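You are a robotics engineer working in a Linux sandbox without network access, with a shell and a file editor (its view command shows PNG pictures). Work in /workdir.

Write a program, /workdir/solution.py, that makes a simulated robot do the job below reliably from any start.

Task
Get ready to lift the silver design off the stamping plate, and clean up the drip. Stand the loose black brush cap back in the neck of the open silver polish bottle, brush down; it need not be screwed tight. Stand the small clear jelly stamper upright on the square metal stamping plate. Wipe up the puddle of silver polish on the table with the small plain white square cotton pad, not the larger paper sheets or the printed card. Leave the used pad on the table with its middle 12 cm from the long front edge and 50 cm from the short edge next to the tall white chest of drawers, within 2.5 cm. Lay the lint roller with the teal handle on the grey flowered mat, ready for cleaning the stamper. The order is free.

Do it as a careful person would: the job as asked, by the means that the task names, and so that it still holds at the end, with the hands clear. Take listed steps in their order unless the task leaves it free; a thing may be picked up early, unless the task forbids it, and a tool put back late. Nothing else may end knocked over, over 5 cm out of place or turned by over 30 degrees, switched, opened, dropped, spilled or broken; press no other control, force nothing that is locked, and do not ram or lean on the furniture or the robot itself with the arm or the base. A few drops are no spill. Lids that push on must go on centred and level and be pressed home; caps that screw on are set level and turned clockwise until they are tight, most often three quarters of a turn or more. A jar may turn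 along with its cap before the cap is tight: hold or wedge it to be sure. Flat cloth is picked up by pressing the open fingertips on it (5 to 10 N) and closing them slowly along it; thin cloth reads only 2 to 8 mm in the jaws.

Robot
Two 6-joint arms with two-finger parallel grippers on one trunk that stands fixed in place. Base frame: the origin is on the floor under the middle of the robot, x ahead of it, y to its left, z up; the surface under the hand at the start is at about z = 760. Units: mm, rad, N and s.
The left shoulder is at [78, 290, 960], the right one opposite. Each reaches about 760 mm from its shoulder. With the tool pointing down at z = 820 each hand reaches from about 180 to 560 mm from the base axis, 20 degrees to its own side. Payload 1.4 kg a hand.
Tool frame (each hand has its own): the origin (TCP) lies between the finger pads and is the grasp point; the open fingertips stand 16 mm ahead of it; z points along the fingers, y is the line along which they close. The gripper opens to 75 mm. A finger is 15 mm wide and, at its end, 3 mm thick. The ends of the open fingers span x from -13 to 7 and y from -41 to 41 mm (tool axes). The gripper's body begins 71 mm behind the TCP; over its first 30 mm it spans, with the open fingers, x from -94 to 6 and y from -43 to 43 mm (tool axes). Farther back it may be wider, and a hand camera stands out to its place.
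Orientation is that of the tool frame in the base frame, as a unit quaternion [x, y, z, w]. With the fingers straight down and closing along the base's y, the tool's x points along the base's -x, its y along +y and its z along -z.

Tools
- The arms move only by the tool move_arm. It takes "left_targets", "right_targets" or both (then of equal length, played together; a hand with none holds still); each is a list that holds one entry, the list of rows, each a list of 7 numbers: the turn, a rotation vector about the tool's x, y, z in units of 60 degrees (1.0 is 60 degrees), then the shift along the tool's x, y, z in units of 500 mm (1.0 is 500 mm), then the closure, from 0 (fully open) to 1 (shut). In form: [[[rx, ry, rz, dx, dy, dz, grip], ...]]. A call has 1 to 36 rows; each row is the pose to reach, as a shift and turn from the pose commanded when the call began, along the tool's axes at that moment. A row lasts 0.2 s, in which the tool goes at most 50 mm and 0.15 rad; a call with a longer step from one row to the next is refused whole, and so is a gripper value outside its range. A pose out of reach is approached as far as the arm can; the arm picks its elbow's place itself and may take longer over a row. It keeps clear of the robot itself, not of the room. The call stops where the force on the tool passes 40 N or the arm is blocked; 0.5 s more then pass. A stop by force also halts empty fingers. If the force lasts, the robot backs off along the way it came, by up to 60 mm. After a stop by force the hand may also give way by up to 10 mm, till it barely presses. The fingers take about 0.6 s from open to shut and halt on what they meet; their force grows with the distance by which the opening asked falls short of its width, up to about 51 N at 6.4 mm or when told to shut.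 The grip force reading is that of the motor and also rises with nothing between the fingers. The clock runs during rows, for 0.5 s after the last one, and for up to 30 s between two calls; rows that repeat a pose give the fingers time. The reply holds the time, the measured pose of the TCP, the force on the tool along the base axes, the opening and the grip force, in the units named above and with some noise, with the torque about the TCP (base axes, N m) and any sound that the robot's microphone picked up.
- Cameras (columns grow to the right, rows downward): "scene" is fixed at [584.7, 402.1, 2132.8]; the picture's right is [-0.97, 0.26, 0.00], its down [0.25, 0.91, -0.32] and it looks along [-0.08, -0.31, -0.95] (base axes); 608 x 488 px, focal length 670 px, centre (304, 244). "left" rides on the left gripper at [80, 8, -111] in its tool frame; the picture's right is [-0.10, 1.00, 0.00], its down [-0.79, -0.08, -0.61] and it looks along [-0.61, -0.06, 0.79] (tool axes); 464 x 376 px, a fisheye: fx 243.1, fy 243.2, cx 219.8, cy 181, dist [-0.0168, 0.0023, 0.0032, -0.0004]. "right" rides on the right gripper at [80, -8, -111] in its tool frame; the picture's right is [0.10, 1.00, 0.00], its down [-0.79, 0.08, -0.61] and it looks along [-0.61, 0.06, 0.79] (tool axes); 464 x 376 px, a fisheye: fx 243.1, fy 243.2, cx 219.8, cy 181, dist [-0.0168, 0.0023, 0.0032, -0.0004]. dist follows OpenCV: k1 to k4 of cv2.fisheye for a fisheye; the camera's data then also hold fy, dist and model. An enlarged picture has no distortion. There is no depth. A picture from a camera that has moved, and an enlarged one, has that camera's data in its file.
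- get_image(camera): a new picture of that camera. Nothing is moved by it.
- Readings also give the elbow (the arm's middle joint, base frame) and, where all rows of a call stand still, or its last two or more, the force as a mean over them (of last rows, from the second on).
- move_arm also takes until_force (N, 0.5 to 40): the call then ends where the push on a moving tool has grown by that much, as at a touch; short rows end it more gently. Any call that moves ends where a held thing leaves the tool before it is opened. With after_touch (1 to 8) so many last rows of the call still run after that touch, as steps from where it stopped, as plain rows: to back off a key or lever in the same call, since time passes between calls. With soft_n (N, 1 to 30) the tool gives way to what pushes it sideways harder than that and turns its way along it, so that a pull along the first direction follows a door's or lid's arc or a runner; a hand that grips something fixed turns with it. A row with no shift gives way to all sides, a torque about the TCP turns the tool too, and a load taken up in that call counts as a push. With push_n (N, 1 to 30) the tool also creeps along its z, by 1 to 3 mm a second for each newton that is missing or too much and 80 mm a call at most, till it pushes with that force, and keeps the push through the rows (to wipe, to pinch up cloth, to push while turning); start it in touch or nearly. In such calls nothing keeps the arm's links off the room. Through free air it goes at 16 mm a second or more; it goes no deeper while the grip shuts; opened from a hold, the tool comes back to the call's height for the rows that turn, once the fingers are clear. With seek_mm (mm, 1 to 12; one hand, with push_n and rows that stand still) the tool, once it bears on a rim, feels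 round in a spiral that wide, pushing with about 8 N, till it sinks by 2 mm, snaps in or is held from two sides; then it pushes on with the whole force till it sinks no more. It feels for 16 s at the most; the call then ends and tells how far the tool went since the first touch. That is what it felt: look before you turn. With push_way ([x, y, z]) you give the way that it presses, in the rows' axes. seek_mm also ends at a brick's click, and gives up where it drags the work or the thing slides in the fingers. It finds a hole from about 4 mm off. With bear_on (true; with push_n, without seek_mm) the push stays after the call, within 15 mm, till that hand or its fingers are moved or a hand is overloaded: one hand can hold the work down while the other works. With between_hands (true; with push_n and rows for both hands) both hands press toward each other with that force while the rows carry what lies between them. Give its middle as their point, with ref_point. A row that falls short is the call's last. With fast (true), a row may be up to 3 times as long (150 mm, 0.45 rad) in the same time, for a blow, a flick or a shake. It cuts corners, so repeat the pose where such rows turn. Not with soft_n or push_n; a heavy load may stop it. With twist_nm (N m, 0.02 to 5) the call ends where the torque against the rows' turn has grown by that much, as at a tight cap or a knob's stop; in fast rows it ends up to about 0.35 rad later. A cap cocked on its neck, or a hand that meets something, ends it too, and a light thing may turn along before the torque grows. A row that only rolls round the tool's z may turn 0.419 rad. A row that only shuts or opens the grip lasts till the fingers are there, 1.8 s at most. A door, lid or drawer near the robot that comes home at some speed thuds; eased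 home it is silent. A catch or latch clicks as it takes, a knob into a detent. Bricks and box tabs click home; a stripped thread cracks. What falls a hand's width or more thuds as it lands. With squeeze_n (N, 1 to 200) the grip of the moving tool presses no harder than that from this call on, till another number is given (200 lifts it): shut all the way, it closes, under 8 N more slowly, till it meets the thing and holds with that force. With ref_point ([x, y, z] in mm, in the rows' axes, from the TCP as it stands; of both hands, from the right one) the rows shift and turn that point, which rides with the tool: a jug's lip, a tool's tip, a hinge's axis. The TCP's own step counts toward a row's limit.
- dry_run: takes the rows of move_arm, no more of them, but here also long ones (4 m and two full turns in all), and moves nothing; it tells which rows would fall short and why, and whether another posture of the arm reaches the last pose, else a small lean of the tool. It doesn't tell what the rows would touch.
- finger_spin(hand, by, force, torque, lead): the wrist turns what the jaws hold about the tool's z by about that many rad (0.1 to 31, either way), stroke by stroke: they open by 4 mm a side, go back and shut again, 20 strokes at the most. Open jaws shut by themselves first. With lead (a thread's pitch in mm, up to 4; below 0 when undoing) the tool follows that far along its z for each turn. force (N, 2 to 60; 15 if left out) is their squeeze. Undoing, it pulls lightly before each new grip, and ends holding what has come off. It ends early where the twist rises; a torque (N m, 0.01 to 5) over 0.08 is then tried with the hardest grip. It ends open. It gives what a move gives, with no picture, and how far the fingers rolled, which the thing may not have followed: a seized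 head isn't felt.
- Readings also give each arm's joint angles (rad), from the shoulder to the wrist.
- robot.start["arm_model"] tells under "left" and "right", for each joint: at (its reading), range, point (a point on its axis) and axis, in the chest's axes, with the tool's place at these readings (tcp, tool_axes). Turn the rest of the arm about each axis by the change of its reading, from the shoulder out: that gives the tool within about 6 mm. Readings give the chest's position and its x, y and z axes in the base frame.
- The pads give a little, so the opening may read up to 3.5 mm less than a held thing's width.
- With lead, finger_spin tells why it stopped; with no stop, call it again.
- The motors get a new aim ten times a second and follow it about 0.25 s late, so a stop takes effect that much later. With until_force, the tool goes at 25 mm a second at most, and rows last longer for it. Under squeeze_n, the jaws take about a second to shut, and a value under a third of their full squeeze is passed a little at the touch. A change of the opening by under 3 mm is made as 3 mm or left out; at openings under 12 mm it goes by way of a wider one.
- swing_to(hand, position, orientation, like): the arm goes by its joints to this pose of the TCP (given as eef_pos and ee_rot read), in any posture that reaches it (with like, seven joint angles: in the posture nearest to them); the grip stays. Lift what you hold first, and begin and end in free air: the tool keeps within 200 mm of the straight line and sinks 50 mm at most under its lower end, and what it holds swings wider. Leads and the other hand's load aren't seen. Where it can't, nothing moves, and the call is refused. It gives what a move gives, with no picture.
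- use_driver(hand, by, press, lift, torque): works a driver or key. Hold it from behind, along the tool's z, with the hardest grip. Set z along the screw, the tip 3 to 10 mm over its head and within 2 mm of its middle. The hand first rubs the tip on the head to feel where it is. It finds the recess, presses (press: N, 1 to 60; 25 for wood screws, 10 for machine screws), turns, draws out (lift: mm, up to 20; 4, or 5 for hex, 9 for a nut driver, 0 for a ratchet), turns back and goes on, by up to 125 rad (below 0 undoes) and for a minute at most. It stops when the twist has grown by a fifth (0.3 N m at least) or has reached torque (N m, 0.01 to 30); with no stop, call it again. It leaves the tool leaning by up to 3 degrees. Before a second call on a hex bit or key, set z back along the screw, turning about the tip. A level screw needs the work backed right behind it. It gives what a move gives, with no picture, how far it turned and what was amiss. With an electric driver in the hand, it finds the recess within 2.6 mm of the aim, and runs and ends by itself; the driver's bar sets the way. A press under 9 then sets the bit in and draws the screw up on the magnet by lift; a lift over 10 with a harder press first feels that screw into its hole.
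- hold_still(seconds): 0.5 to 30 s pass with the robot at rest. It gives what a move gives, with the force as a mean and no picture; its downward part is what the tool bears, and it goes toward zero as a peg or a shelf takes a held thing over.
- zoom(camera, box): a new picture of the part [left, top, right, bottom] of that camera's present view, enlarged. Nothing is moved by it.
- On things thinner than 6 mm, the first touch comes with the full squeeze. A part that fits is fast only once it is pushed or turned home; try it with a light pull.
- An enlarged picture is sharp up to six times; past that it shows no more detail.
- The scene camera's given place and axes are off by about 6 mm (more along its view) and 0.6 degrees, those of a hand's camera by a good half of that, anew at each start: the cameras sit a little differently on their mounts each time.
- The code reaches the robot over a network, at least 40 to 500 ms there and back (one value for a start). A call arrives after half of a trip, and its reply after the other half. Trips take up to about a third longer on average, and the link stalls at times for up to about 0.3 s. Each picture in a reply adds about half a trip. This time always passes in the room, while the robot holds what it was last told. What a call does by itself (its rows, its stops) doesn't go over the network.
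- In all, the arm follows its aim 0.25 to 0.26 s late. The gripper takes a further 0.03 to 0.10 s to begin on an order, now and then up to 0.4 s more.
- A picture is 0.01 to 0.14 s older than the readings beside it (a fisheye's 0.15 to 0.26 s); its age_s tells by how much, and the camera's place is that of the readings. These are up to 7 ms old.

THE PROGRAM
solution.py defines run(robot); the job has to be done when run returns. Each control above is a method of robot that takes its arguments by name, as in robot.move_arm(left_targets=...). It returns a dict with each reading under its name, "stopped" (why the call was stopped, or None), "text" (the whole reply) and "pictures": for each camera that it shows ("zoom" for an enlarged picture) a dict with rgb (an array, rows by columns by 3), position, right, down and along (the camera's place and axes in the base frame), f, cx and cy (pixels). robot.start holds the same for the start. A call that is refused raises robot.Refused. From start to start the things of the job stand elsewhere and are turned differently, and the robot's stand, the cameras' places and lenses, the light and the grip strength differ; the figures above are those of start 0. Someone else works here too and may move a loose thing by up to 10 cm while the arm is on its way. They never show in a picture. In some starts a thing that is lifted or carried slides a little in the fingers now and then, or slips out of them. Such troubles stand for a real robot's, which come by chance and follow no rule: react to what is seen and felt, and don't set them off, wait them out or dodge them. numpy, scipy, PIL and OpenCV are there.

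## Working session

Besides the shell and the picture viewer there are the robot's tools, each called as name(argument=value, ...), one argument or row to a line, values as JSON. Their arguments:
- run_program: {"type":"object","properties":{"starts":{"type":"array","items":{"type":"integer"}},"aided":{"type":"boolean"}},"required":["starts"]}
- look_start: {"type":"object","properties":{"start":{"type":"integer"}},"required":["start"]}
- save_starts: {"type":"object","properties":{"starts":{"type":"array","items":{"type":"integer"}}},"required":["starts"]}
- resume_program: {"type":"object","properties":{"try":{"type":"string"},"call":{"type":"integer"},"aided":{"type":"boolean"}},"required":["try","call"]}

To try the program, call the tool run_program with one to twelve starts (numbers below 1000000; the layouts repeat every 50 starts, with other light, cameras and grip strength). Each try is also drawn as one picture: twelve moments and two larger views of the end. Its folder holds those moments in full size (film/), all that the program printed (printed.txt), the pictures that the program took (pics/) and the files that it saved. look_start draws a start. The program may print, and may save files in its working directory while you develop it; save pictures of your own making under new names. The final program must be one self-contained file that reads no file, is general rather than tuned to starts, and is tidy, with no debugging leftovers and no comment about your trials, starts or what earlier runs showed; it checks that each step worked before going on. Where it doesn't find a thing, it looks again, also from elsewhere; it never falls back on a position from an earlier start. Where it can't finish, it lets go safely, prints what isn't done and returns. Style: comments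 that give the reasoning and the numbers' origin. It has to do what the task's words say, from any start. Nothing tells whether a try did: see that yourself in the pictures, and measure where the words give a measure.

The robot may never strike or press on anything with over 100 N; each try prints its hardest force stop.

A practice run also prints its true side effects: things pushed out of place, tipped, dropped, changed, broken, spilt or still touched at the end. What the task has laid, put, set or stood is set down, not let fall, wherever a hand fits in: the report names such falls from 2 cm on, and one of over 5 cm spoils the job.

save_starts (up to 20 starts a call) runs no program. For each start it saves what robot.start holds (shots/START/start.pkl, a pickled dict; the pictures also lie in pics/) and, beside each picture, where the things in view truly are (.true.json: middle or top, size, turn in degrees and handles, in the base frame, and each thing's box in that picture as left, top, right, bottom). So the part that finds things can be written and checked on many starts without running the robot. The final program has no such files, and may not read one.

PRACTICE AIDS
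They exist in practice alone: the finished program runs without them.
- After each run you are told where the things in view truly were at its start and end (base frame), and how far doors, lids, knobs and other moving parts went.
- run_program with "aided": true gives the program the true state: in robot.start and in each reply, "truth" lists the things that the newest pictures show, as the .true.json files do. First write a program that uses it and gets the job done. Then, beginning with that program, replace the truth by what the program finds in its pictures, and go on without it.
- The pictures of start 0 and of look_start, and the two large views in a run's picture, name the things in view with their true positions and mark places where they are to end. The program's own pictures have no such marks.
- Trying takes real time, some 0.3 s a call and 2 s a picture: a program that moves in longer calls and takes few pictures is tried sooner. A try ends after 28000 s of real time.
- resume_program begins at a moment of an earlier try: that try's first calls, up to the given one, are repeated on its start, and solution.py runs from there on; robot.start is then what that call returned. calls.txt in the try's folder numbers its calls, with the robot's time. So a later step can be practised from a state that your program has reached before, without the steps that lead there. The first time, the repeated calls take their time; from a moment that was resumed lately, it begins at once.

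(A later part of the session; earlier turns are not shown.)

View /workdir/v/a.png

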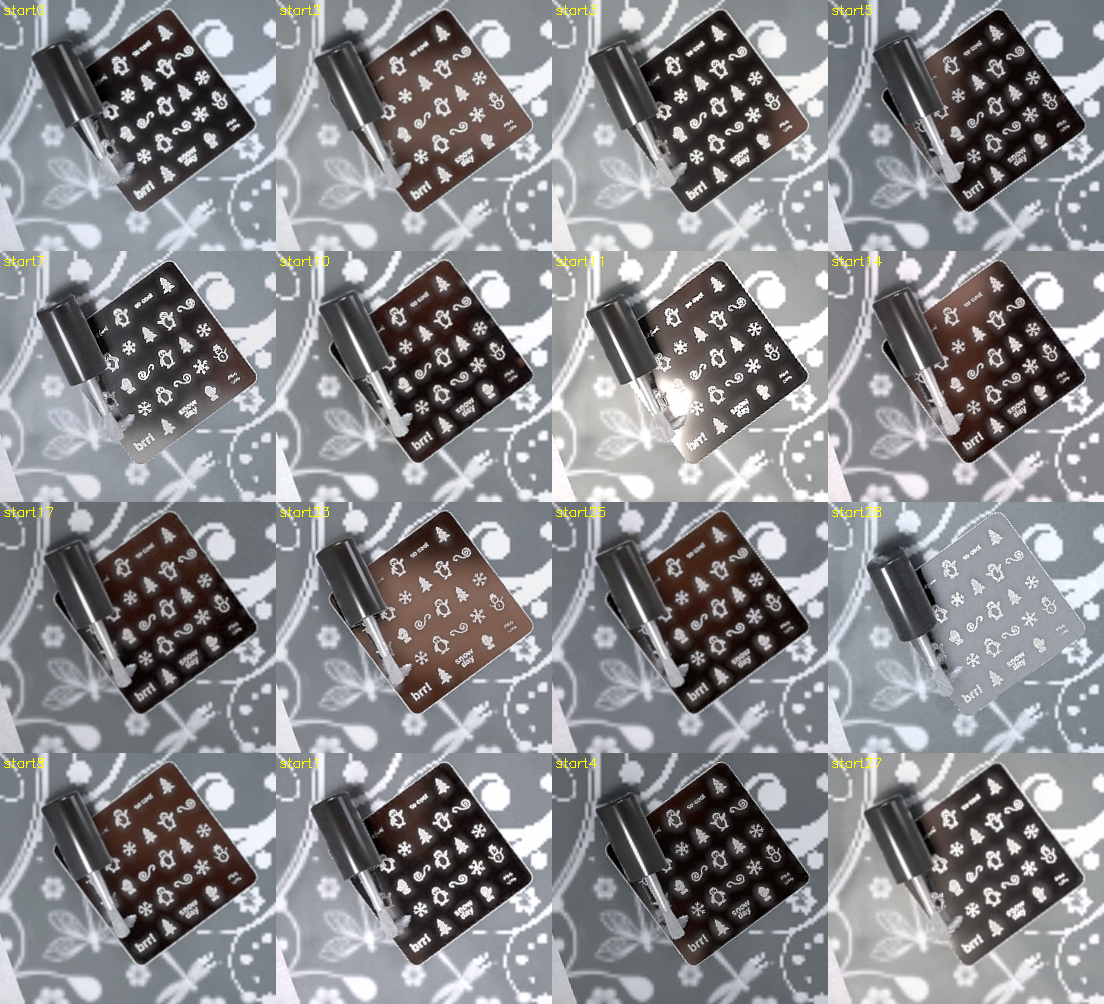

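```bash
cd /workdir && cat >> src/b_outline.py <<'EOF'


def scan(edges, lines):
    """Scores at every place of a top view for an outline, given round the origin at about one height."""
    top = edges.view
    z = np.concatenate(lines)[:, 2].mean()
    zoom = (top.C[2] - top.points[0, 0, 2]) / (top.C[2] - z)
    ends = [polyline(line[:, 1::-1], 8) * zoom / top.step for line in lines]
    t = unit(np.concatenate([np.diff(e, axis=0) for e in ends]) + 1e-9)
    uv = np.round(np.concatenate([(e[1:] + e[:-1]) / 2 for e in ends])).astype(int)
    half, total = np.abs(uv).max(), 0
    for channel, weight in enumerate((t[:, 1] ** 2 - t[:, 0] ** 2, -2 * t[:, 0] * t[:, 1])):
        kernel = np.zeros((2 * half + 1,) * 2, np.float32)
        np.add.at(kernel, (uv[:, 1] + half, uv[:, 0] + half), weight / len(uv))
        total = total + cv2.filter2D(edges.field[..., channel], -1, kernel, borderType=cv2.BORDER_CONSTANT)
    warp = np.column_stack([zoom * np.eye(2), (1 - zoom) * top.centre])
    return cv2.warpAffine(total, warp, tuple(top.size), flags=cv2.INTER_LINEAR | cv2.WARP_INVERSE_MAP)


def summits(scores, apart, count):
    """Indices of the highest values of a map, no two of them nearer than so many pixels."""
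    scores, found = scores.copy(), []
    for _ in range(count):
        row, column = np.unravel_index(scores.argmax(), scores.shape)
        found.append((row, column))
        cv2.circle(scores, (int(column), int(row)), int(apart), -1.0, -1)
    return found
EOF
cat > src/e_things.py <<'EOF'


# ---------------------------------------------------------------- the things' shapes

def lifted(x, z):
    return np.stack([x[..., 0], x[..., 1], z + 0 * x[..., 0]], -1)


class Shape:
    """A kind of thing, known by its outline. Its place is x, y and, unless it is round, a heading."""

    headings = ()

    def fit(self, view, x, reach, edges=None):
        """The place within reach mm of x that fits a view best, and its score."""
        size = np.linalg.norm(lifted(x, MAT_Z) - view.C) / view.f[0]  # mm a pixel
        scale = np.array([1, 1, 1 / self.radius])[:len(x)]
        for blur, step, halvings in ((max(0.9 / size, 1.2), 0.8, 0), (1.3, 0.4, 2)):
            seen = edges or Edges(view, blur)
            x, score = search(lambda x: seen.score(self.lines(x, view.C)), x,
                              np.minimum(reach, [99, 99, 6][:len(x)]) * scale, step * scale, halvings)
            reach = step
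        return x, score

    def find(self, edges, count=4):
        """The likeliest places in a top view, with their scores, the best first."""
        top = edges.view
        maps = np.array(self.scans(edges))
        starts = [np.append(top.points[k][:2], self.headings[maps[:, k[0], k[1]].argmax():][:1])
                  for k in summits(maps.max(0), 10 / top.step, count)]
        return sorted((self.fit(top, x, 1.6, edges) for x in starts), key=lambda found: -found[1])

    def scans(self, edges):
        return [scan(edges, self.lines(np.array([0, 0, angle]), 1e4 * UP)) for angle in self.headings]


class Upright(Shape):
    """A round thing that stands; its rings are (radius, z)."""

    def __init__(self, rings, top):
        self.rings, self.top = rings, top
        self.radius = max(radius for radius, _ in rings)

    def lines(self, x, eye):
        return [arc(lifted(x, z), UP, radius, eye) for radius, z in self.rings]

    def scans(self, edges):
        return [np.mean([scan(edges, [ring]) for ring in self.lines(np.zeros(2), np.array([1.0, 0, 1e4]))], 0)]


class Square(Shape):
    headings = np.radians(np.arange(0, 90, 3.0))

    def __init__(self, side, z):
        self.radius, self.z = side / 2, z

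    def lines(self, x, eye):
        out = [heading(x[..., 2] + k * np.pi / 2)[..., None, :] * self.radius for k in range(5)]
        middle = lifted(x, self.z)[..., None, :]
        return [middle + out[k] + np.linspace(-0.9, 0.9, 21)[:, None] * out[k + 1] for k in range(4)]


CAP_RADIUS, CAP_LENGTH, BRUSH_END = 8.15, 32.0, 61.0  # the last counts from the cap's top


def cap_lines(top, axis, eye):
    """The outline of the cap and its stem; axis points from its top to the brush."""
    mouth = top + CAP_LENGTH * axis
    return [*flanks(top, mouth, CAP_RADIUS, eye, 17), arc(top + 0.8 * axis, axis, 8.0, eye, 1.2, 5.08, 11),
            arc(mouth, axis, CAP_RADIUS, eye, -1.3, 1.3, 11), *flanks(mouth + 3 * axis, mouth + 16 * axis, 2.3, eye, 6)]


class LyingCap(Shape):
    """Its place is that of the middle of its body."""

    headings = np.radians(np.arange(0, 360, 6.0))
    radius, z = CAP_LENGTH / 2, MAT_Z + 9

    def lines(self, x, eye):
        axis = heading(x[..., 2])
        return cap_lines(lifted(x, self.z) - self.radius * axis, axis, eye)


BOTTLE = Upright([(4.125, 808.5), (5.625, 808.5), (12.75, 787), (13.75, 762.25)], 808.5)
STAMPER = Upright([(14.9, 761.5), (16.7, 799.5), (16.6, 804.25), (13.1, 816)], 819.0)
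NAIL_STAND = Upright([(15.85, 762), (11.25, 762)], 796.0)
PLATE, PAD, CAP = Square(60, MAT_Z + 1), Square(55, TABLE_Z + 2), LyingCap()
EOF
cat > t14.py <<'EOF'
from data import *
for run in RUNS:
    V,c,yaw,T,m,W=load(run)
    t=time.time();top=top_view(tag(V,'mat'),c,MAT_HALF+25,.4);E=Edges(top,1.2);top2=top_view(tag(V,'mat'),c,MAT_HALF+25,.4)
    line=run[4:]
    for name,S,p in (('bot',BOTTLE,T['silver stamping polish']['centre']),('st',STAMPER,T['jelly stamper']['centre']),('pl',PLATE,m+[-9,12,0]),('cap',CAP,m+[-7,-15,0]-11*heading(.44))):
        t=time.time();F=S.find(E,6);p=W(p)
        good=[f for f in F if np.linalg.norm(f[0][:2]-p[:2])<8];bad=[f for f in F if np.linalg.norm(f[0][:2]-p[:2])>=8]
        line+=f' | {name} '+(f'{good[0][1]:.2f} {np.round(good[0][0][:2]-p[:2],1)}'+(f' {np.degrees(good[0][0][2]):.0f}' if len(good[0][0])>2 else '') if good else 'MISS')+f' bad {bad[0][1]:.2f} {(bad[0][0][:2]-c[:2]).astype(int)}'+(f' {time.time()-t:.1f}s' if run==RUNS[0] else '')
    F=NAIL_STAND.find(E,6);line+=' | '+' '.join(f'{f[1]:.2f}' for f in F)
    print(line)
EOF
python t14.py
```

```text
start0 | bot 0.59 [-0.1 -0.3] bad 0.30 [103 139] 0.2s | st 0.41 [-0.2 -0.1] bad 0.43 [-50 179] 0.2s | pl 0.70 [ 0.3 -0.8] 37 bad 0.55 [  52 -139] 2.1s | cap 0.54 [-3.6 -0.7] 26 bad 0.45 [-34  12] 3.7s | 0.82 0.78 0.74 0.31 0.31 0.31
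start2 | bot 0.58 [-0. -0.] bad 0.27 [-113  112] | st 0.40 [0.1 1.1] bad 0.41 [-116  113] | pl 0.75 [ 0.1 -0.6] 37 bad 0.50 [111 180] | cap 0.65 [-3.3 -0.6] 25 bad 0.52 [-35  10] | 0.71 0.69 0.61 0.34 0.34 0.31
start3 | bot 0.55 [-0.2 -0. ] bad 0.29 [-115  112] | st 0.37 [ 0.2 -0.8] bad 0.43 [-108  170] | pl 0.76 [ 0.1 -0.6] 37 bad 0.50 [ 111 -179] | cap 0.59 [-3.5 -0.7] 25 bad 0.46 [-11  37] | 0.84 0.75 0.73 0.37 0.35 0.32
start5 | bot 0.72 [-0.1 -0. ] bad 0.26 [ -56 -198] | st 0.40 [-0.5  0.9] bad 0.29 [-55 -85] | pl 0.74 [ 0.  -0.3] 36 bad 0.59 [  50 -139] | cap 0.48 [-3.2 -1.4] 26 bad 0.52 [-31   6] | 0.62 0.61 0.46 0.39 0.35 0.26
start7 | bot 0.64 [ 0.  -0.1] bad 0.29 [-104  169] | st 0.40 [ 0.4 -0.1] bad 0.35 [-113  167] | pl 0.81 [ 0.4 -0.5] 36 bad 0.53 [112 179] | cap 0.67 [-3.3 -0.7] 25 bad 0.45 [ 14 200] | 0.87 0.75 0.74 0.34 0.32 0.29
start10 | bot 0.71 [-0.  -0.2] bad 0.25 [ 2 23] | st 0.32 [0.1 0.5] bad 0.46 [ -52 -143] | pl 0.71 [ 0.2 -0.2] 36 bad 0.57 [  52 -139] | cap MISS bad 0.52 [-33   6] | 0.61 0.60 0.53 0.40 0.32 0.26
start11 | bot 0.60 [-0.  -0.1] bad 0.28 [-110  167] | st 0.37 [0.7 0.4] bad 0.41 [-113  168] | pl 0.92 [ 0.4 -0.5] 37 bad 0.52 [111 180] | cap 0.70 [-3.2 -0.7] 25 bad 0.46 [-2 37] | 0.88 0.88 0.70 0.38 0.33 0.32
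start14 | bot 0.62 [-0. -0.] bad 0.29 [ 91 -44] | st 0.42 [0.1 0.7] bad 0.30 [-117  -68] | pl 0.73 [-0.  -0.3] 35 bad 0.58 [  50 -140] | cap 0.50 [-3.5 -0.6] 24 bad 0.49 [-130  141] | 0.60 0.59 0.46 0.46 0.36 0.25
start17 | bot 0.48 [-0.1 -0. ] bad 0.26 [  0 -36] | st 0.38 [0.1 0.6] bad 0.28 [-130   50] | pl 0.64 [ 0.  -0.3] 35 bad 0.55 [  50 -140] | cap 0.51 [-3.4 -0.3] 24 bad 0.51 [-32   7] | 0.59 0.58 0.52 0.39 0.29 0.27
start23 | bot 0.72 [-0.  0.] bad 0.38 [ 93 -39] | st 0.43 [-0.1  0.7] bad 0.31 [ 94 -40] | pl 0.80 [ 0.  -0.4] 37 bad 0.50 [-112  179] | cap MISS bad 0.50 [-132  141] | 0.68 0.68 0.56 0.42 0.37 0.27
start25 | bot 0.61 [-0.  -0.2] bad 0.29 [123  16] | st 0.39 [0.  0.4] bad 0.25 [-109  101] | pl 0.65 [-0.3 -0.2] 36 bad 0.49 [111 179] | cap MISS bad 0.53 [-32   6] | 0.57 0.57 0.50 0.39 0.33 0.26
start28 | bot 0.66 [ 0.3 -0.1] bad 0.29 [-105  168] | st 0.35 [ 0.5 -0.3] bad 0.30 [-129 -145] | pl 0.46 [0.1 0.2] 36 bad 0.59 [  50 -139] | cap 0.65 [-3.1 -0.6] 25 bad 0.44 [128 -63] | 0.83 0.74 0.68 0.30 0.30 0.30
start8 | bot 0.56 [-0.  -0.1] bad 0.29 [ 90 -40] | st 0.38 [0.4 0. ] bad 0.32 [-110  107] | pl 0.67 [ 0.  -0.3] 36 bad 0.49 [-112  179] | cap 0.51 [-3.7 -0.6] 25 bad 0.50 [-33   8] | 0.58 0.57 0.50 0.39 0.28 0.26
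start1 | bot 0.62 [-0.1 -0. ] bad 0.31 [-107  167] | st 0.48 [-0.9 -0. ] bad 0.42 [-105  172] | pl 0.76 [ 0.1 -0.6] 36 bad 0.49 [ 112 -179] | cap 0.57 [-3.6 -0.7] 25 bad 0.51 [-34  11] | 0.85 0.82 0.60 0.36 0.36 0.31
start4 | bot 0.69 [-0.  -0.1] bad 0.26 [74 72] | st 0.49 [0.3 0.5] bad 0.28 [-111  100] | pl 0.81 [ 0.  -0.2] 36 bad 0.51 [-112  179] | cap MISS bad 0.53 [-33   6] | 0.67 0.64 0.48 0.42 0.32 0.27
start27 | bot 0.57 [-0.1  0. ] bad 0.31 [-108  168] | st 0.36 [ 0.4 -0.5] bad 0.43 [-108  169] | pl 0.69 [ 0.3 -0.8] 36 bad 0.48 [112 179] | cap 0.63 [-3.4 -0.5] 25 bad 0.45 [-35  11] | 0.75 0.73 0.66 0.42 0.32 0.29
```

```bash
cd /workdir && cat > t13.py <<'EOF'
from data import *
ims=[]
for run in RUNS:
    V,c,yaw,T,m,W=load(run)
    top=top_view(tag(V,'mat'),at_height(W(T['jelly stamper']['centre']),761),(36,36),.33);ims.append(label(bright(top.rgb,.8),run[4:]))
save('v/a.png',tile(ims,6))
EOF
python t13.py
```

```text
(no output)
```

View /workdir/v/a.png

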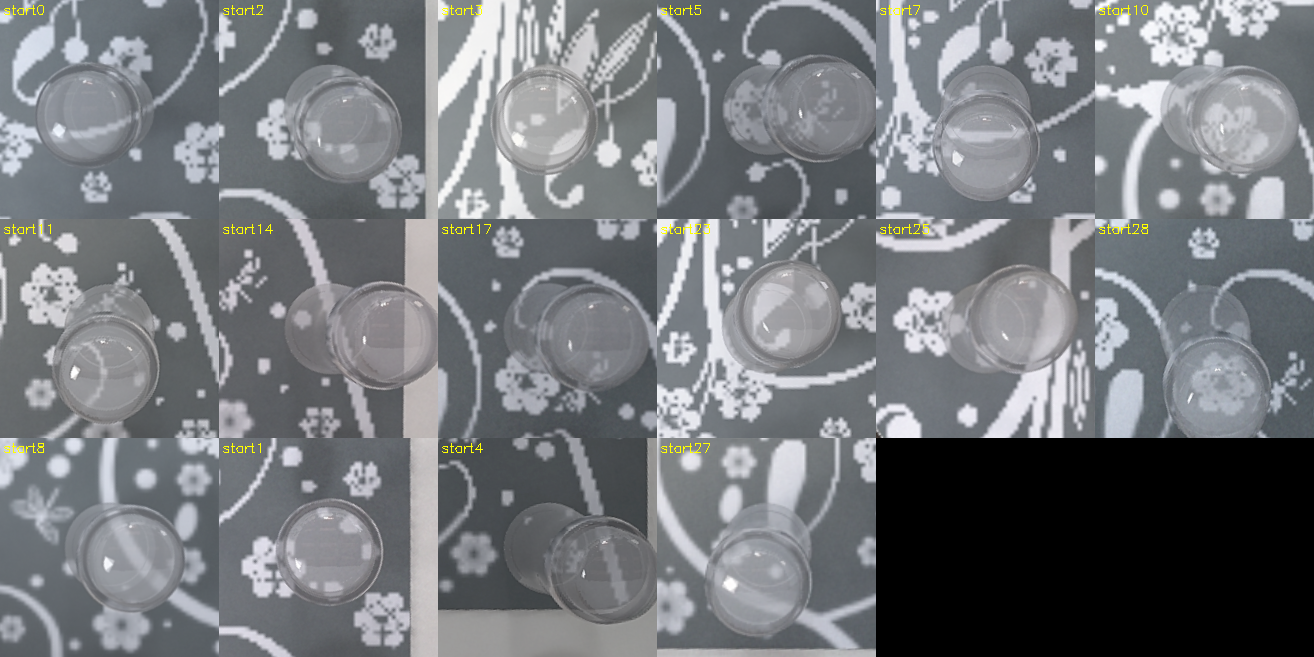

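```bash
cd /workdir && cat > t13.py <<'EOF'
from data import *
ims=[]
for run in RUNS[:12:3]:
    V,c,yaw,T,m,W=load(run)
    r=T['lint roller'];pts=M.grid(W(r['centre']),(120,35),.4,np.radians(r['yaw'])+yaw)
    im=bright(mosaic(tag(V,'wide'),pts).astype(np.uint8),.8).transpose(1,0,2).copy()
    for s in range(-120,121,10): cv2.line(im,(int((s+120)/.4),0),(int((s+120)/.4),12 if s%50 else 24),(255,0,0))
    for s in range(-30,31,10): cv2.line(im,(0,int((s+35)/.4)),(10,int((s+35)/.4)),(255,0,0))
    ims.append(label(im,run[4:]))
save('v/a.png',tile(ims,2))
EOF
python t13.py
```

```text
(no output)
```

View /workdir/v/a.png

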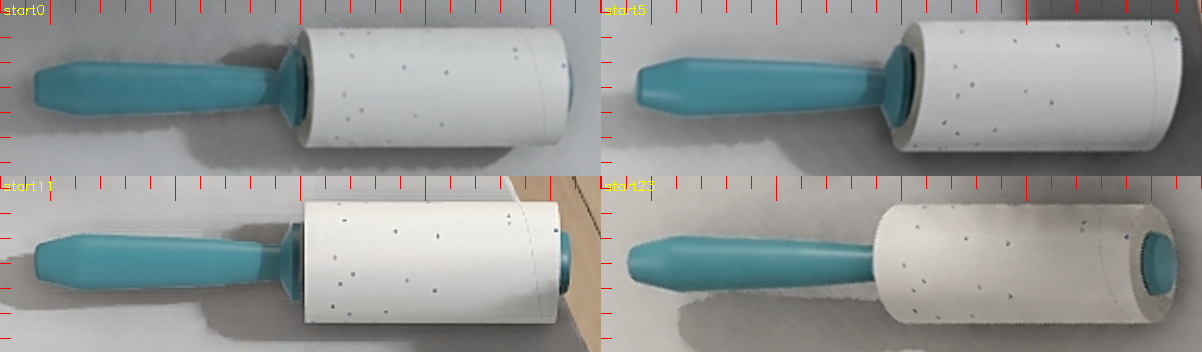

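```bash
cd /workdir && python - <<'EOF'
import re
p='src/b_outline.py';s=open(p).read()
s=s.replace("""        grain = 4 * np.percentile(energy, 15)
        self.field = field / (2 * energy + grain + 1e-4)[..., None]
""","""        seen = ndimage.minimum_filter(view.rgb.max(2), int(6 * blur)) > 0
        grain = 4 * np.percentile(energy[seen], 15) if seen.any() else 1.0
        self.field = field * (seen / (2 * energy + grain + 1e-4))[..., None].astype(np.float32)
""")
s=s.replace("""    warp = np.column_stack([zoom * np.eye(2), (1 - zoom) * top.centre])
    return cv2.warpAffine(total, warp, tuple(top.size), flags=cv2.INTER_LINEAR | cv2.WARP_INVERSE_MAP)
""","""    return overhead(top, total, z)


def overhead(top, image, z):
    \"\"\"An image of a top view, moved so that what is z high appears straight over its place.\"\"\"
    zoom = (top.C[2] - top.points[0, 0, 2]) / (top.C[2] - z)
    warp = np.column_stack([zoom * np.eye(2), (1 - zoom) * top.centre])
    return cv2.warpAffine(image, warp, tuple(top.size), flags=cv2.INTER_LINEAR | cv2.WARP_INVERSE_MAP)


def disc(radius):
    return cv2.getStructuringElement(cv2.MORPH_ELLIPSE, (2 * int(radius) + 1,) * 2)
""")
open(p,'w').write(s)
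EOF
cat > src/e_things.py <<'EOF'


# ---------------------------------------------------------------- the things' shapes

def lifted(x, z):
    return np.stack([x[..., 0], x[..., 1], z + 0 * x[..., 0]], -1)


class Shape:
    """A kind of thing, known by its outline. Its place is x, y and, unless it is round, a heading."""

    headings = ()

    def fit(self, view, x, reach, edges=None):
        """The place within reach mm of x that fits a view best, and its score."""
        size = np.linalg.norm(lifted(x, MAT_Z) - view.C) / view.f[0]  # mm a pixel
        scale = np.array([1, 1, 1 / self.radius])[:len(x)]
        coarse = max(0.8, reach / 8)
        for blur, step, halvings in ((max(coarse / size, 1.2), coarse, 0), (1.3, coarse / 2, 2)):
            seen = edges or Edges(view, blur)
            x, score = search(lambda x: seen.score(self.lines(x, view.C)), x,
                              np.minimum(reach, [99, 99, 6 * step][:len(x)]) * scale, step * scale, halvings)
            reach = 2 * step
        return x, score

    def find(self, edges, count):
        """The likeliest places in a top view, with their scores, the best first."""
        top, found = edges.view, []
        maps = np.array(self.scans(edges))
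        for k in summits(maps.max(0), 6 / top.step, count):
            start = np.append(top.points[k][:2], self.headings[maps[:, k[0], k[1]].argmax():][:1])
            x, score = self.fit(top, start, 0.8, edges)
            found.append((x, self.judge(edges, x, score)))
        return sorted(found, key=lambda f: -f[1])

    def scans(self, edges):
        return [scan(edges, self.lines(np.array([0, 0, angle]), 1e4 * UP)) for angle in self.headings]

    def judge(self, edges, x, score):
        return score


class Upright(Shape):
    """A round thing that stands; its rings are (radius, z)."""

    def __init__(self, rings, top):
        self.rings, self.top = rings, top
        self.radius = max(radius for radius, _ in rings)

    def lines(self, x, eye):
        return [arc(lifted(x, z), UP, radius, eye) for radius, z in self.rings]

    def scans(self, edges):
        return [np.mean([scan(edges, [ring]) for ring in self.lines(np.zeros(2), np.array([1.0, 0, 1e4]))], 0)]


class Stamper(Upright):
    """Its rings are faint, but its head is milky: nothing in it is as dark as the mat round it."""

    @staticmethod
    def haze(top):
        shade = cv2.GaussianBlur(np.log(grey(top.rgb) + 12), (0, 0), 1.0 / top.step)
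        darkest = cv2.erode(shade, disc(10 / top.step))
        around = ndimage.minimum_filter(darkest, int(50 / top.step))
        return overhead(top, np.clip(darkest - around, 0, 0.25), 812.0)

    def scans(self, edges):
        edges.haze = self.haze(edges.view)
        return [super().scans(edges)[0] + edges.haze]

    def judge(self, edges, x, score):
        return score + lookup(edges.haze, edges.view.pixels(lifted(x, edges.view.points[0, 0, 2]))) - 0.25


class Square(Shape):
    headings = np.radians(np.arange(0, 90, 3.0))

    def __init__(self, side, z):
        self.radius, self.z = side / 2, z

    def lines(self, x, eye):
        out = [heading(x[..., 2] + k * np.pi / 2)[..., None, :] * self.radius for k in range(5)]
        middle = lifted(x, self.z)[..., None, :]
        return [middle + out[k] + np.linspace(-0.9, 0.9, 21)[:, None] * out[k + 1] for k in range(4)]

    def judge(self, edges, x, score):
        """Any sheet's corner has two of the sides; the third tells the square. One may be hidden."""
        return sorted(edges.score([side]) for side in self.lines(x, None))[1]


CAP_RADIUS, CAP_LENGTH, BRUSH_END = 8.15, 32.0, 61.0  # the last counts from the cap's top


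def cap_lines(top, axis, eye):
    """The outline of the cap and its stem; axis points from its top to the brush."""
    mouth = top + CAP_LENGTH * axis
    return [*flanks(top, mouth, CAP_RADIUS, eye, 17), arc(top + 0.8 * axis, axis, 8.0, eye, 1.2, 5.08, 11),
            arc(mouth, axis, CAP_RADIUS, eye, -1.3, 1.3, 11), *flanks(mouth + 3 * axis, mouth + 16 * axis, 2.3, eye, 6)]


class LyingCap(Shape):
    """Its place is that of the middle of its body, which is black and has no pattern."""

    headings = np.radians(np.arange(0, 360, 6.0))
    radius, z = CAP_LENGTH / 2, MAT_Z + 9

    def lines(self, x, eye):
        axis = heading(x[..., 2])
        return cap_lines(lifted(x, self.z) - self.radius * axis, axis, eye)

    def scans(self, edges):
        top = edges.view
        light = cv2.blur(np.float32(grey(top.rgb) > np.median(grey(top.rgb))), (int(11 / top.step),) * 2)
        edges.light = light
        return np.array(super().scans(edges)) - overhead(top, light, self.z) / 2

    def judge(self, edges, x, score):
        inside = grid(lifted(x, self.z + 5), (12, 5), 1.0, x[2]).transpose(1, 0, 2)
        shade = grey(edges.view.rgb)
        light = (edges.view.sample(inside, shade) > np.median(shade)).mean()
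        return score + 2 * np.minimum(edges.along(inside), 0).mean() - max(light - 0.2, 0)


class Roller(Shape):
    """Its heading points from the handle to the roll; its place is where the two meet."""

    radius, z = 106.5, TABLE_Z + 23
    ROLL_RADIUS, ROLL_END = 23.0, 103.0
    HANDLE = ((-104, 7.0), (-88, 11.0), (-60, 10.4), (-14, 7.6))  # place along it, radius

    def lines(self, x, eye):
        middle, axis = lifted(x, self.z), heading(x[..., 2])
        side = unit(np.cross(axis, eye - middle))[..., None, :]
        places = np.linspace(-104, -14, 25)[:, None]
        spine = middle[..., None, :] + places * axis[..., None, :]
        radii = np.interp(places, *zip(*self.HANDLE))
        ends = [middle + s * axis for s in (2.0, self.ROLL_END)]
        return [spine + radii * side, spine - radii * side, arc(middle - 106 * axis, axis, 5.5, eye, 1.6, 4.7, 5),
                *flanks(*ends, self.ROLL_RADIUS, eye, 13),
                *(arc(end, axis, self.ROLL_RADIUS, eye, -1.3, 1.3, 15) for end in ends)]

    def find(self, top):
        """Tries each long teal patch as the handle, either way round."""
        hue, saturation, _ = cv2.split(cv2.cvtColor(cv2.GaussianBlur(top.rgb, (0, 0), 1), cv2.COLOR_RGB2HSV))
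        teal = overhead(top, np.uint8((np.abs(hue - 94.0) < 14) & (saturation > 75)), self.z)
        labels, count = ndimage.label(cv2.morphologyEx(teal, cv2.MORPH_OPEN, disc(3 / top.step)))
        found = []
        for label in range(1, count + 1):
            xy = top.points[labels == label][:, :2]
            _, spread, (along, _) = np.linalg.svd(xy - xy.mean(0), full_matrices=False) if len(xy) > 9 else [(0, 0)] * 3
            length, width = np.sqrt(12 / len(xy)) * np.array(spread)
            if 70 < length < 135 and 12 < width < 32:
                for axis in (along, -along):
                    start = xy.mean(0) + axis * ((xy - xy.mean(0)) @ axis).min() + self.radius * axis
                    found.append(self.fit(top, np.append(start, np.arctan2(axis[1], axis[0])), 8))
        return sorted(found, key=lambda f: -f[1])


BODY_RINGS = [(12.75, 787), (13.75, 762.25)]
BOTTLE = Upright([(4.125, 808.5), (5.625, 808.5)] + BODY_RINGS, 808.5)
STAMPER = Stamper([(14.9, 761.5), (16.7, 799.5), (16.6, 804.25), (13.1, 816)], 819.0)
NAIL_STAND = Upright([(15.85, 762), (11.25, 762)], 796.0)
PLATE, PAD, CAP, ROLLER = Square(60, MAT_Z + 1), Square(55, TABLE_Z + 2), LyingCap(), Roller()
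EOF
cat > t14.py <<'EOF'
from data import *
def rep(name,F,p,c,r=8):
    good=[f for f in F if np.linalg.norm(f[0][:2]-p[:2])<r];bad=[f for f in F if np.linalg.norm(f[0][:2]-p[:2])>=r]
    return f' | {name} '+(f'{good[0][1]:.2f} {np.round(good[0][0][:2]-p[:2],1)}' if good else 'MISS')+(f' bad {bad[0][1]:.2f} {(bad[0][0][:2]-c[:2]).astype(int)}' if bad else '')
for run in RUNS:
    V,c,yaw,T,m,W=load(run)
    t=time.time();top=top_view(tag(V,'mat'),c,MAT_HALF+25,.4);E=Edges(top,1.2)
    line=run[9:]
    b=BOTTLE.find(E,1)[0][0];N=[f[0] for f in NAIL_STAND.find(E,8) if f[1]>.44]
    F=[f for f in STAMPER.find(E,16) if min(np.linalg.norm(f[0]-o) for o in N+[b])>22]
    line+=f' n{len(N)}'+rep('st',F,W(T['jelly stamper']['centre']),c,12)
    line+=rep('pl',PLATE.find(E,24),W(m+[-9,12,0]),c)+rep('cap',CAP.find(E,10),W(m+[-7,-15,0]-14.5*heading(.44)),c)
    top=top_view(tag(V,'wide','front'),c+[-130,40,-1],(320,500),.9)
    line+=rep('ro',ROLLER.find(top),W(T['lint roller']['centre']),c)
    line+=rep('pad',PAD.find(Edges(top_view(tag(V,'wide','front'),c+[-280,-100,-1],(130,250),.8),1.0),8),W(m+[-248,-150,0]),c)
    print(line+(f' {time.time()-t:.0f}s' if run==RUNS[0] else ''))
EOF
python t14.py
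```

```text
0 n3 | st 0.41 [-0.2 -0.1] bad 0.21 [25 68] | pl 0.22 [ 0.3 -0.8] bad 0.24 [-16  21] | cap 0.43 [-0.3  0.7] bad 0.37 [-134  109] | ro 0.97 [1.1 0.7] bad 0.36 [-180  300] | pad 1.10 [-0.2 -0.2] bad 0.03 [-254 -152] 9s
2 n3 | st 0.40 [0.1 1.1] bad 0.23 [78 -8] | pl 0.46 [ 0.1 -0.6] bad 0.29 [ 0 18] | cap 0.65 [-0.1  0.9] bad 0.38 [-134  106] | ro 0.97 [1. 1.] bad 0.32 [-205  247] | pad 1.12 [-0.1 -0.1] bad 0.03 [-256 -151]
3 n3 | st 0.37 [ 0.2 -0.8] bad 0.22 [-121   36] | pl 0.45 [ 0.1 -0.6] bad 0.23 [-16  21] | cap 0.50 [-0.3  0.6] bad 0.38 [-133  108] | ro 0.94 [-1.   1.3] bad 0.30 [-407  366] | pad 1.13 [-0.1 -0.1] bad 0.12 [-247 -158]
5 n3 | st 0.40 [-0.5  0.9] bad 0.22 [-41 -58] | pl 0.33 [ 0.  -0.4] bad 0.23 [-93 180] | cap MISS bad 0.37 [134  82] | ro 0.95 [-0.2  0.6] bad 0.31 [-176  149] | pad 1.17 [-0.3  0.1] bad 0.56 [-374  115]
7 n3 | st 0.40 [ 0.4 -0.1] bad 0.20 [-63 -11] | pl 0.61 [ 0.4 -0.5] bad 0.26 [ 0 18] | cap 0.32 [-0.7  5.6] bad 0.34 [-134  108] | ro 1.00 [ 0.7 -1.2] bad 0.37 [-289   73] | pad 1.19 [ 0.  -0.2] bad 0.04 [-250 -138]
10 n3 | st 0.32 [0.1 0.5] bad 0.22 [-53 -24] | pl 0.62 [ 0.2 -0.2] bad 0.23 [112 -51] | cap MISS bad 0.36 [-134  138] | ro 0.81 [-1.3  1.8] bad 0.32 [-414  264] | pad 1.14 [-0.2  0. ] bad 0.48 [-333  104]
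11 n3 | st 0.37 [0.7 0.4] bad 0.20 [-63 -12] | pl 0.66 [ 0.4 -0.4] bad 0.21 [-20  27] | cap 0.31 [-2.9  6.5] bad 0.40 [101 202] | ro 1.01 [0.2 0.8] bad 0.36 [-235  446] | pad 1.21 [ 0.  -0.2] bad 0.15 [-244 -166]
14 n4 | st MISS bad 0.23 [-53 -24] | pl 0.53 [-0.  -0.4] bad 0.37 [ 0 18] | cap 0.50 [-0.4  0.9] bad 0.41 [-130  159] | ro 0.94 [-1.6 -0.6] bad 0.30 [-374  168] | pad 1.15 [-0.2  0.1] bad 0.03 [-248 -155]
17 n3 | st 0.38 [0.1 0.6] bad 0.22 [-56 -22] | pl 0.58 [ 0.  -0.3] bad 0.22 [ -13 -137] | cap 0.50 [-0.2  1.1] bad 0.33 [-32   7] | ro 0.85 [-0.4  0.3] bad 0.35 [-239  105] | pad 1.09 [-0.2  0. ] bad 0.34 [-261 -149]
23 n3 | st 0.43 [-0.1  0.7] bad 0.24 [-48 -18] | pl 0.58 [ 0.  -0.4] bad 0.36 [ 0 18] | cap 0.36 [-0.2  1. ] bad 0.41 [-132  141] | ro 0.95 [-1.   1.5] bad 0.33 [-297  441] | pad 1.15 [-0.3 -0. ] bad 0.25 [-248 -142]
25 n3 | st 0.39 [0.  0.4] bad 0.21 [-54 -24] | pl 0.13 [ 0.1 -0.9] bad 0.21 [112 -52] | cap MISS bad 0.36 [-133  138] | ro 0.97 [-0.5  0.3] bad 0.30 [-215  167] | pad 1.08 [-0.1 -0. ] bad 0.10 [-239 -149]
28 n3 | st 0.35 [ 0.5 -0.3] bad 0.21 [ 20 -24] | pl 0.33 [0.1 0.2] bad 0.22 [ -13 -137] | cap MISS bad 0.35 [102 199] | ro 1.09 [ 1.6 -1. ] bad 0.36 [-163   79] | pad 1.11 [ 0.2 -0.2] bad 0.14 [-247 -156]
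8 n3 | st 0.38 [0.4 0. ] bad 0.25 [-54 -20] | pl 0.65 [ 0.  -0.3] bad 0.21 [112 -52] | cap 0.51 [-0.6  0.9] bad 0.35 [-133  141] | ro 0.93 [-1.4 -0.7] bad 0.32 [-364  225] | pad 1.11 [-0.2 -0. ] bad 0.40 [-259 -152]
1 n3 | st 0.48 [-0.9 -0. ] bad 0.24 [-55 -11] | pl 0.39 [ 0.1 -0.6] bad 0.21 [-16  22] | cap 0.47 [-0.4  0.6] bad 0.32 [-34  11] | ro 0.98 [0.6 1.2] bad 0.32 [-151  415] | pad 1.12 [-0.1 -0.2] bad 0.05 [-249 -140]
4 n3 | st 0.49 [0.3 0.5] bad 0.21 [ -14 -134] | pl 0.63 [ 0.1 -0.2] bad 0.17 [-94 179] | cap MISS bad 0.41 [-133  101] | ro 1.00 [-0.5  0.2] bad 0.30 [-269   79] | pad 1.19 [-0.2  0.1] bad 0.01 [-237 -149]
27 n3 | st 0.36 [ 0.4 -0.5] bad 0.22 [-122   37] | pl 0.27 [ 0.3 -0.8] bad 0.20 [ -13 -179] | cap 0.59 [-0.2  0.9] bad 0.33 [103 201] | ro 0.94 [ 0.4 -0.3] bad 0.33 [-145  266] | pad 1.10 [-0.1 -0.1] bad 0.02 [-258 -151]
```

```bash
cd /workdir && cat > t15.py <<'EOF'
from data import *
for run in RUNS:
    V,c,yaw,T,m,W=load(run)
    top=top_view(tag(V,'mat'),c,MAT_HALF+25,.4);E=Edges(top,1.2)
    sh=np.log(grey(top.rgb)+12);small=sh[::10,::10]
    g=cv2.resize(ndimage.percentile_filter(small,30,31),tuple(top.size));rel=sh-g
    p=W(m+[-7,-15,0]-14.5*heading(.44))+[-.3,.8,0];x,s=CAP.fit(top,np.array([p[0],p[1],.44]),1,E)
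    ins=grid(lifted(x,772),(13,6),1.,x[2]).transpose(1,0,2)
    line=f'{run[9:]} cap {s:.2f} rel {np.percentile(top.sample(ins,rel),[10,30,50,70,90])} neg {np.minimum(E.along(ins),0).mean():.2f} pos {E.along(ins).mean():.2f}'
    E.field=cv2.GaussianBlur(E.field,(0,0),1.5)
    x,s=PLATE.fit(top,np.array([*W(m+[-9,12,0])[:2],.63]),1,E)
    print(line,np.array([E.score([l]) for l in PLATE.lines(x,None)]),np.array([Square(w,762).fit(top,x,1,E)[1] for w in (58,59,60,61)]))
EOF
python t15.py
```

```text
0 cap 0.43 rel [-1.19 -0.95 -0.81 -0.73 -0.02] neg -0.00 pos 0.33 [0.69 0.7  0.25 0.29] [0.45 0.55 0.48 0.38]
2 cap 0.65 rel [-0.95 -0.83 -0.75 -0.62  0.03] neg -0.00 pos 0.27 [0.68 0.64 0.26 0.47] [0.42 0.57 0.51 0.36]
3 cap 0.50 rel [-1.12 -0.9  -0.82 -0.68 -0.06] neg -0.00 pos 0.32 [0.64 0.68 0.35 0.39] [0.43 0.56 0.51 0.37]
5 cap 0.40 rel [-0.97 -0.79 -0.68 -0.58  0.09] neg -0.00 pos 0.30 [0.68 0.52 0.28 0.35] [0.35 0.5  0.46 0.33]
7 cap 0.56 rel [-1.05 -0.95 -0.85 -0.73  0.17] neg -0.00 pos 0.26 [0.55 0.72 0.36 0.24] [0.36 0.45 0.47 0.37]
10 cap 0.49 rel [-0.89 -0.75 -0.67 -0.56  0.17] neg -0.00 pos 0.28 [0.67 0.63 0.27 0.43] [0.42 0.56 0.5  0.36]
11 cap 0.63 rel [-1.14 -0.93 -0.85 -0.71  0.11] neg -0.00 pos 0.31 [0.7  0.66 0.35 0.32] [0.37 0.46 0.51 0.39]
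14 cap 0.50 rel [-0.88 -0.74 -0.64 -0.55  0.08] neg -0.00 pos 0.28 [0.7  0.65 0.24 0.43] [0.4  0.55 0.51 0.38]
17 cap 0.51 rel [-0.87 -0.71 -0.63 -0.53  0.04] neg -0.00 pos 0.29 [0.6  0.63 0.24 0.39] [0.42 0.55 0.47 0.35]
23 cap 0.36 rel [-1.15 -0.94 -0.79 -0.7   0.09] neg -0.00 pos 0.31 [0.67 0.63 0.29 0.48] [0.39 0.55 0.52 0.36]
25 cap 0.51 rel [-0.88 -0.73 -0.63 -0.51  0.09] neg -0.00 pos 0.29 [0.66 0.68 0.22 0.38] [0.45 0.57 0.48 0.37]
28 cap 0.58 rel [-1.08 -1.   -0.91 -0.78 -0.06] neg -0.02 pos 0.22 [0.42 0.41 0.16 0.2 ] [0.25 0.25 0.3  0.29]
8 cap 0.51 rel [-1.08 -0.78 -0.66 -0.56 -0.12] neg -0.00 pos 0.30 [0.65 0.65 0.25 0.45] [0.46 0.59 0.5  0.36]
1 cap 0.48 rel [-1.1  -0.94 -0.77 -0.69 -0.16] neg -0.00 pos 0.31 [0.71 0.7  0.27 0.39] [0.42 0.56 0.52 0.37]
4 cap 0.42 rel [-0.82 -0.7  -0.63 -0.55  0.46] neg -0.00 pos 0.26 [0.57 0.47 0.34 0.38] [0.32 0.47 0.44 0.3 ]
27 cap 0.60 rel [-1.04 -0.89 -0.8  -0.65  0.  ] neg -0.00 pos 0.32 [0.69 0.7  0.24 0.28] [0.44 0.53 0.48 0.37]
```

```bash
cd /workdir && cat > t15.py <<'EOF'
from data import *
ims=[]
for run in RUNS[8:12]:
    V,c,yaw,T,m,W=load(run)
    top=top_view(tag(V,'mat'),c,MAT_HALF+25,.4)
    sh=np.log(grey(top.rgb)+12)
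    fine=np.abs(cv2.GaussianBlur(sh,(0,0),1)-cv2.GaussianBlur(sh,(0,0),2.5))
    b=cv2.blur(np.minimum(fine,.04),(25,25));b2=cv2.erode(b,disc(45))
    ims+=[np.uint8(np.clip(cv2.resize(a,None,fx=.28,fy=.28,interpolation=cv2.INTER_AREA)*255/.03,0,255)) for a in (b,b2)]
save('v/a.png',tile(ims,4))
EOF
python t15.py
```

```text
(no output)
```

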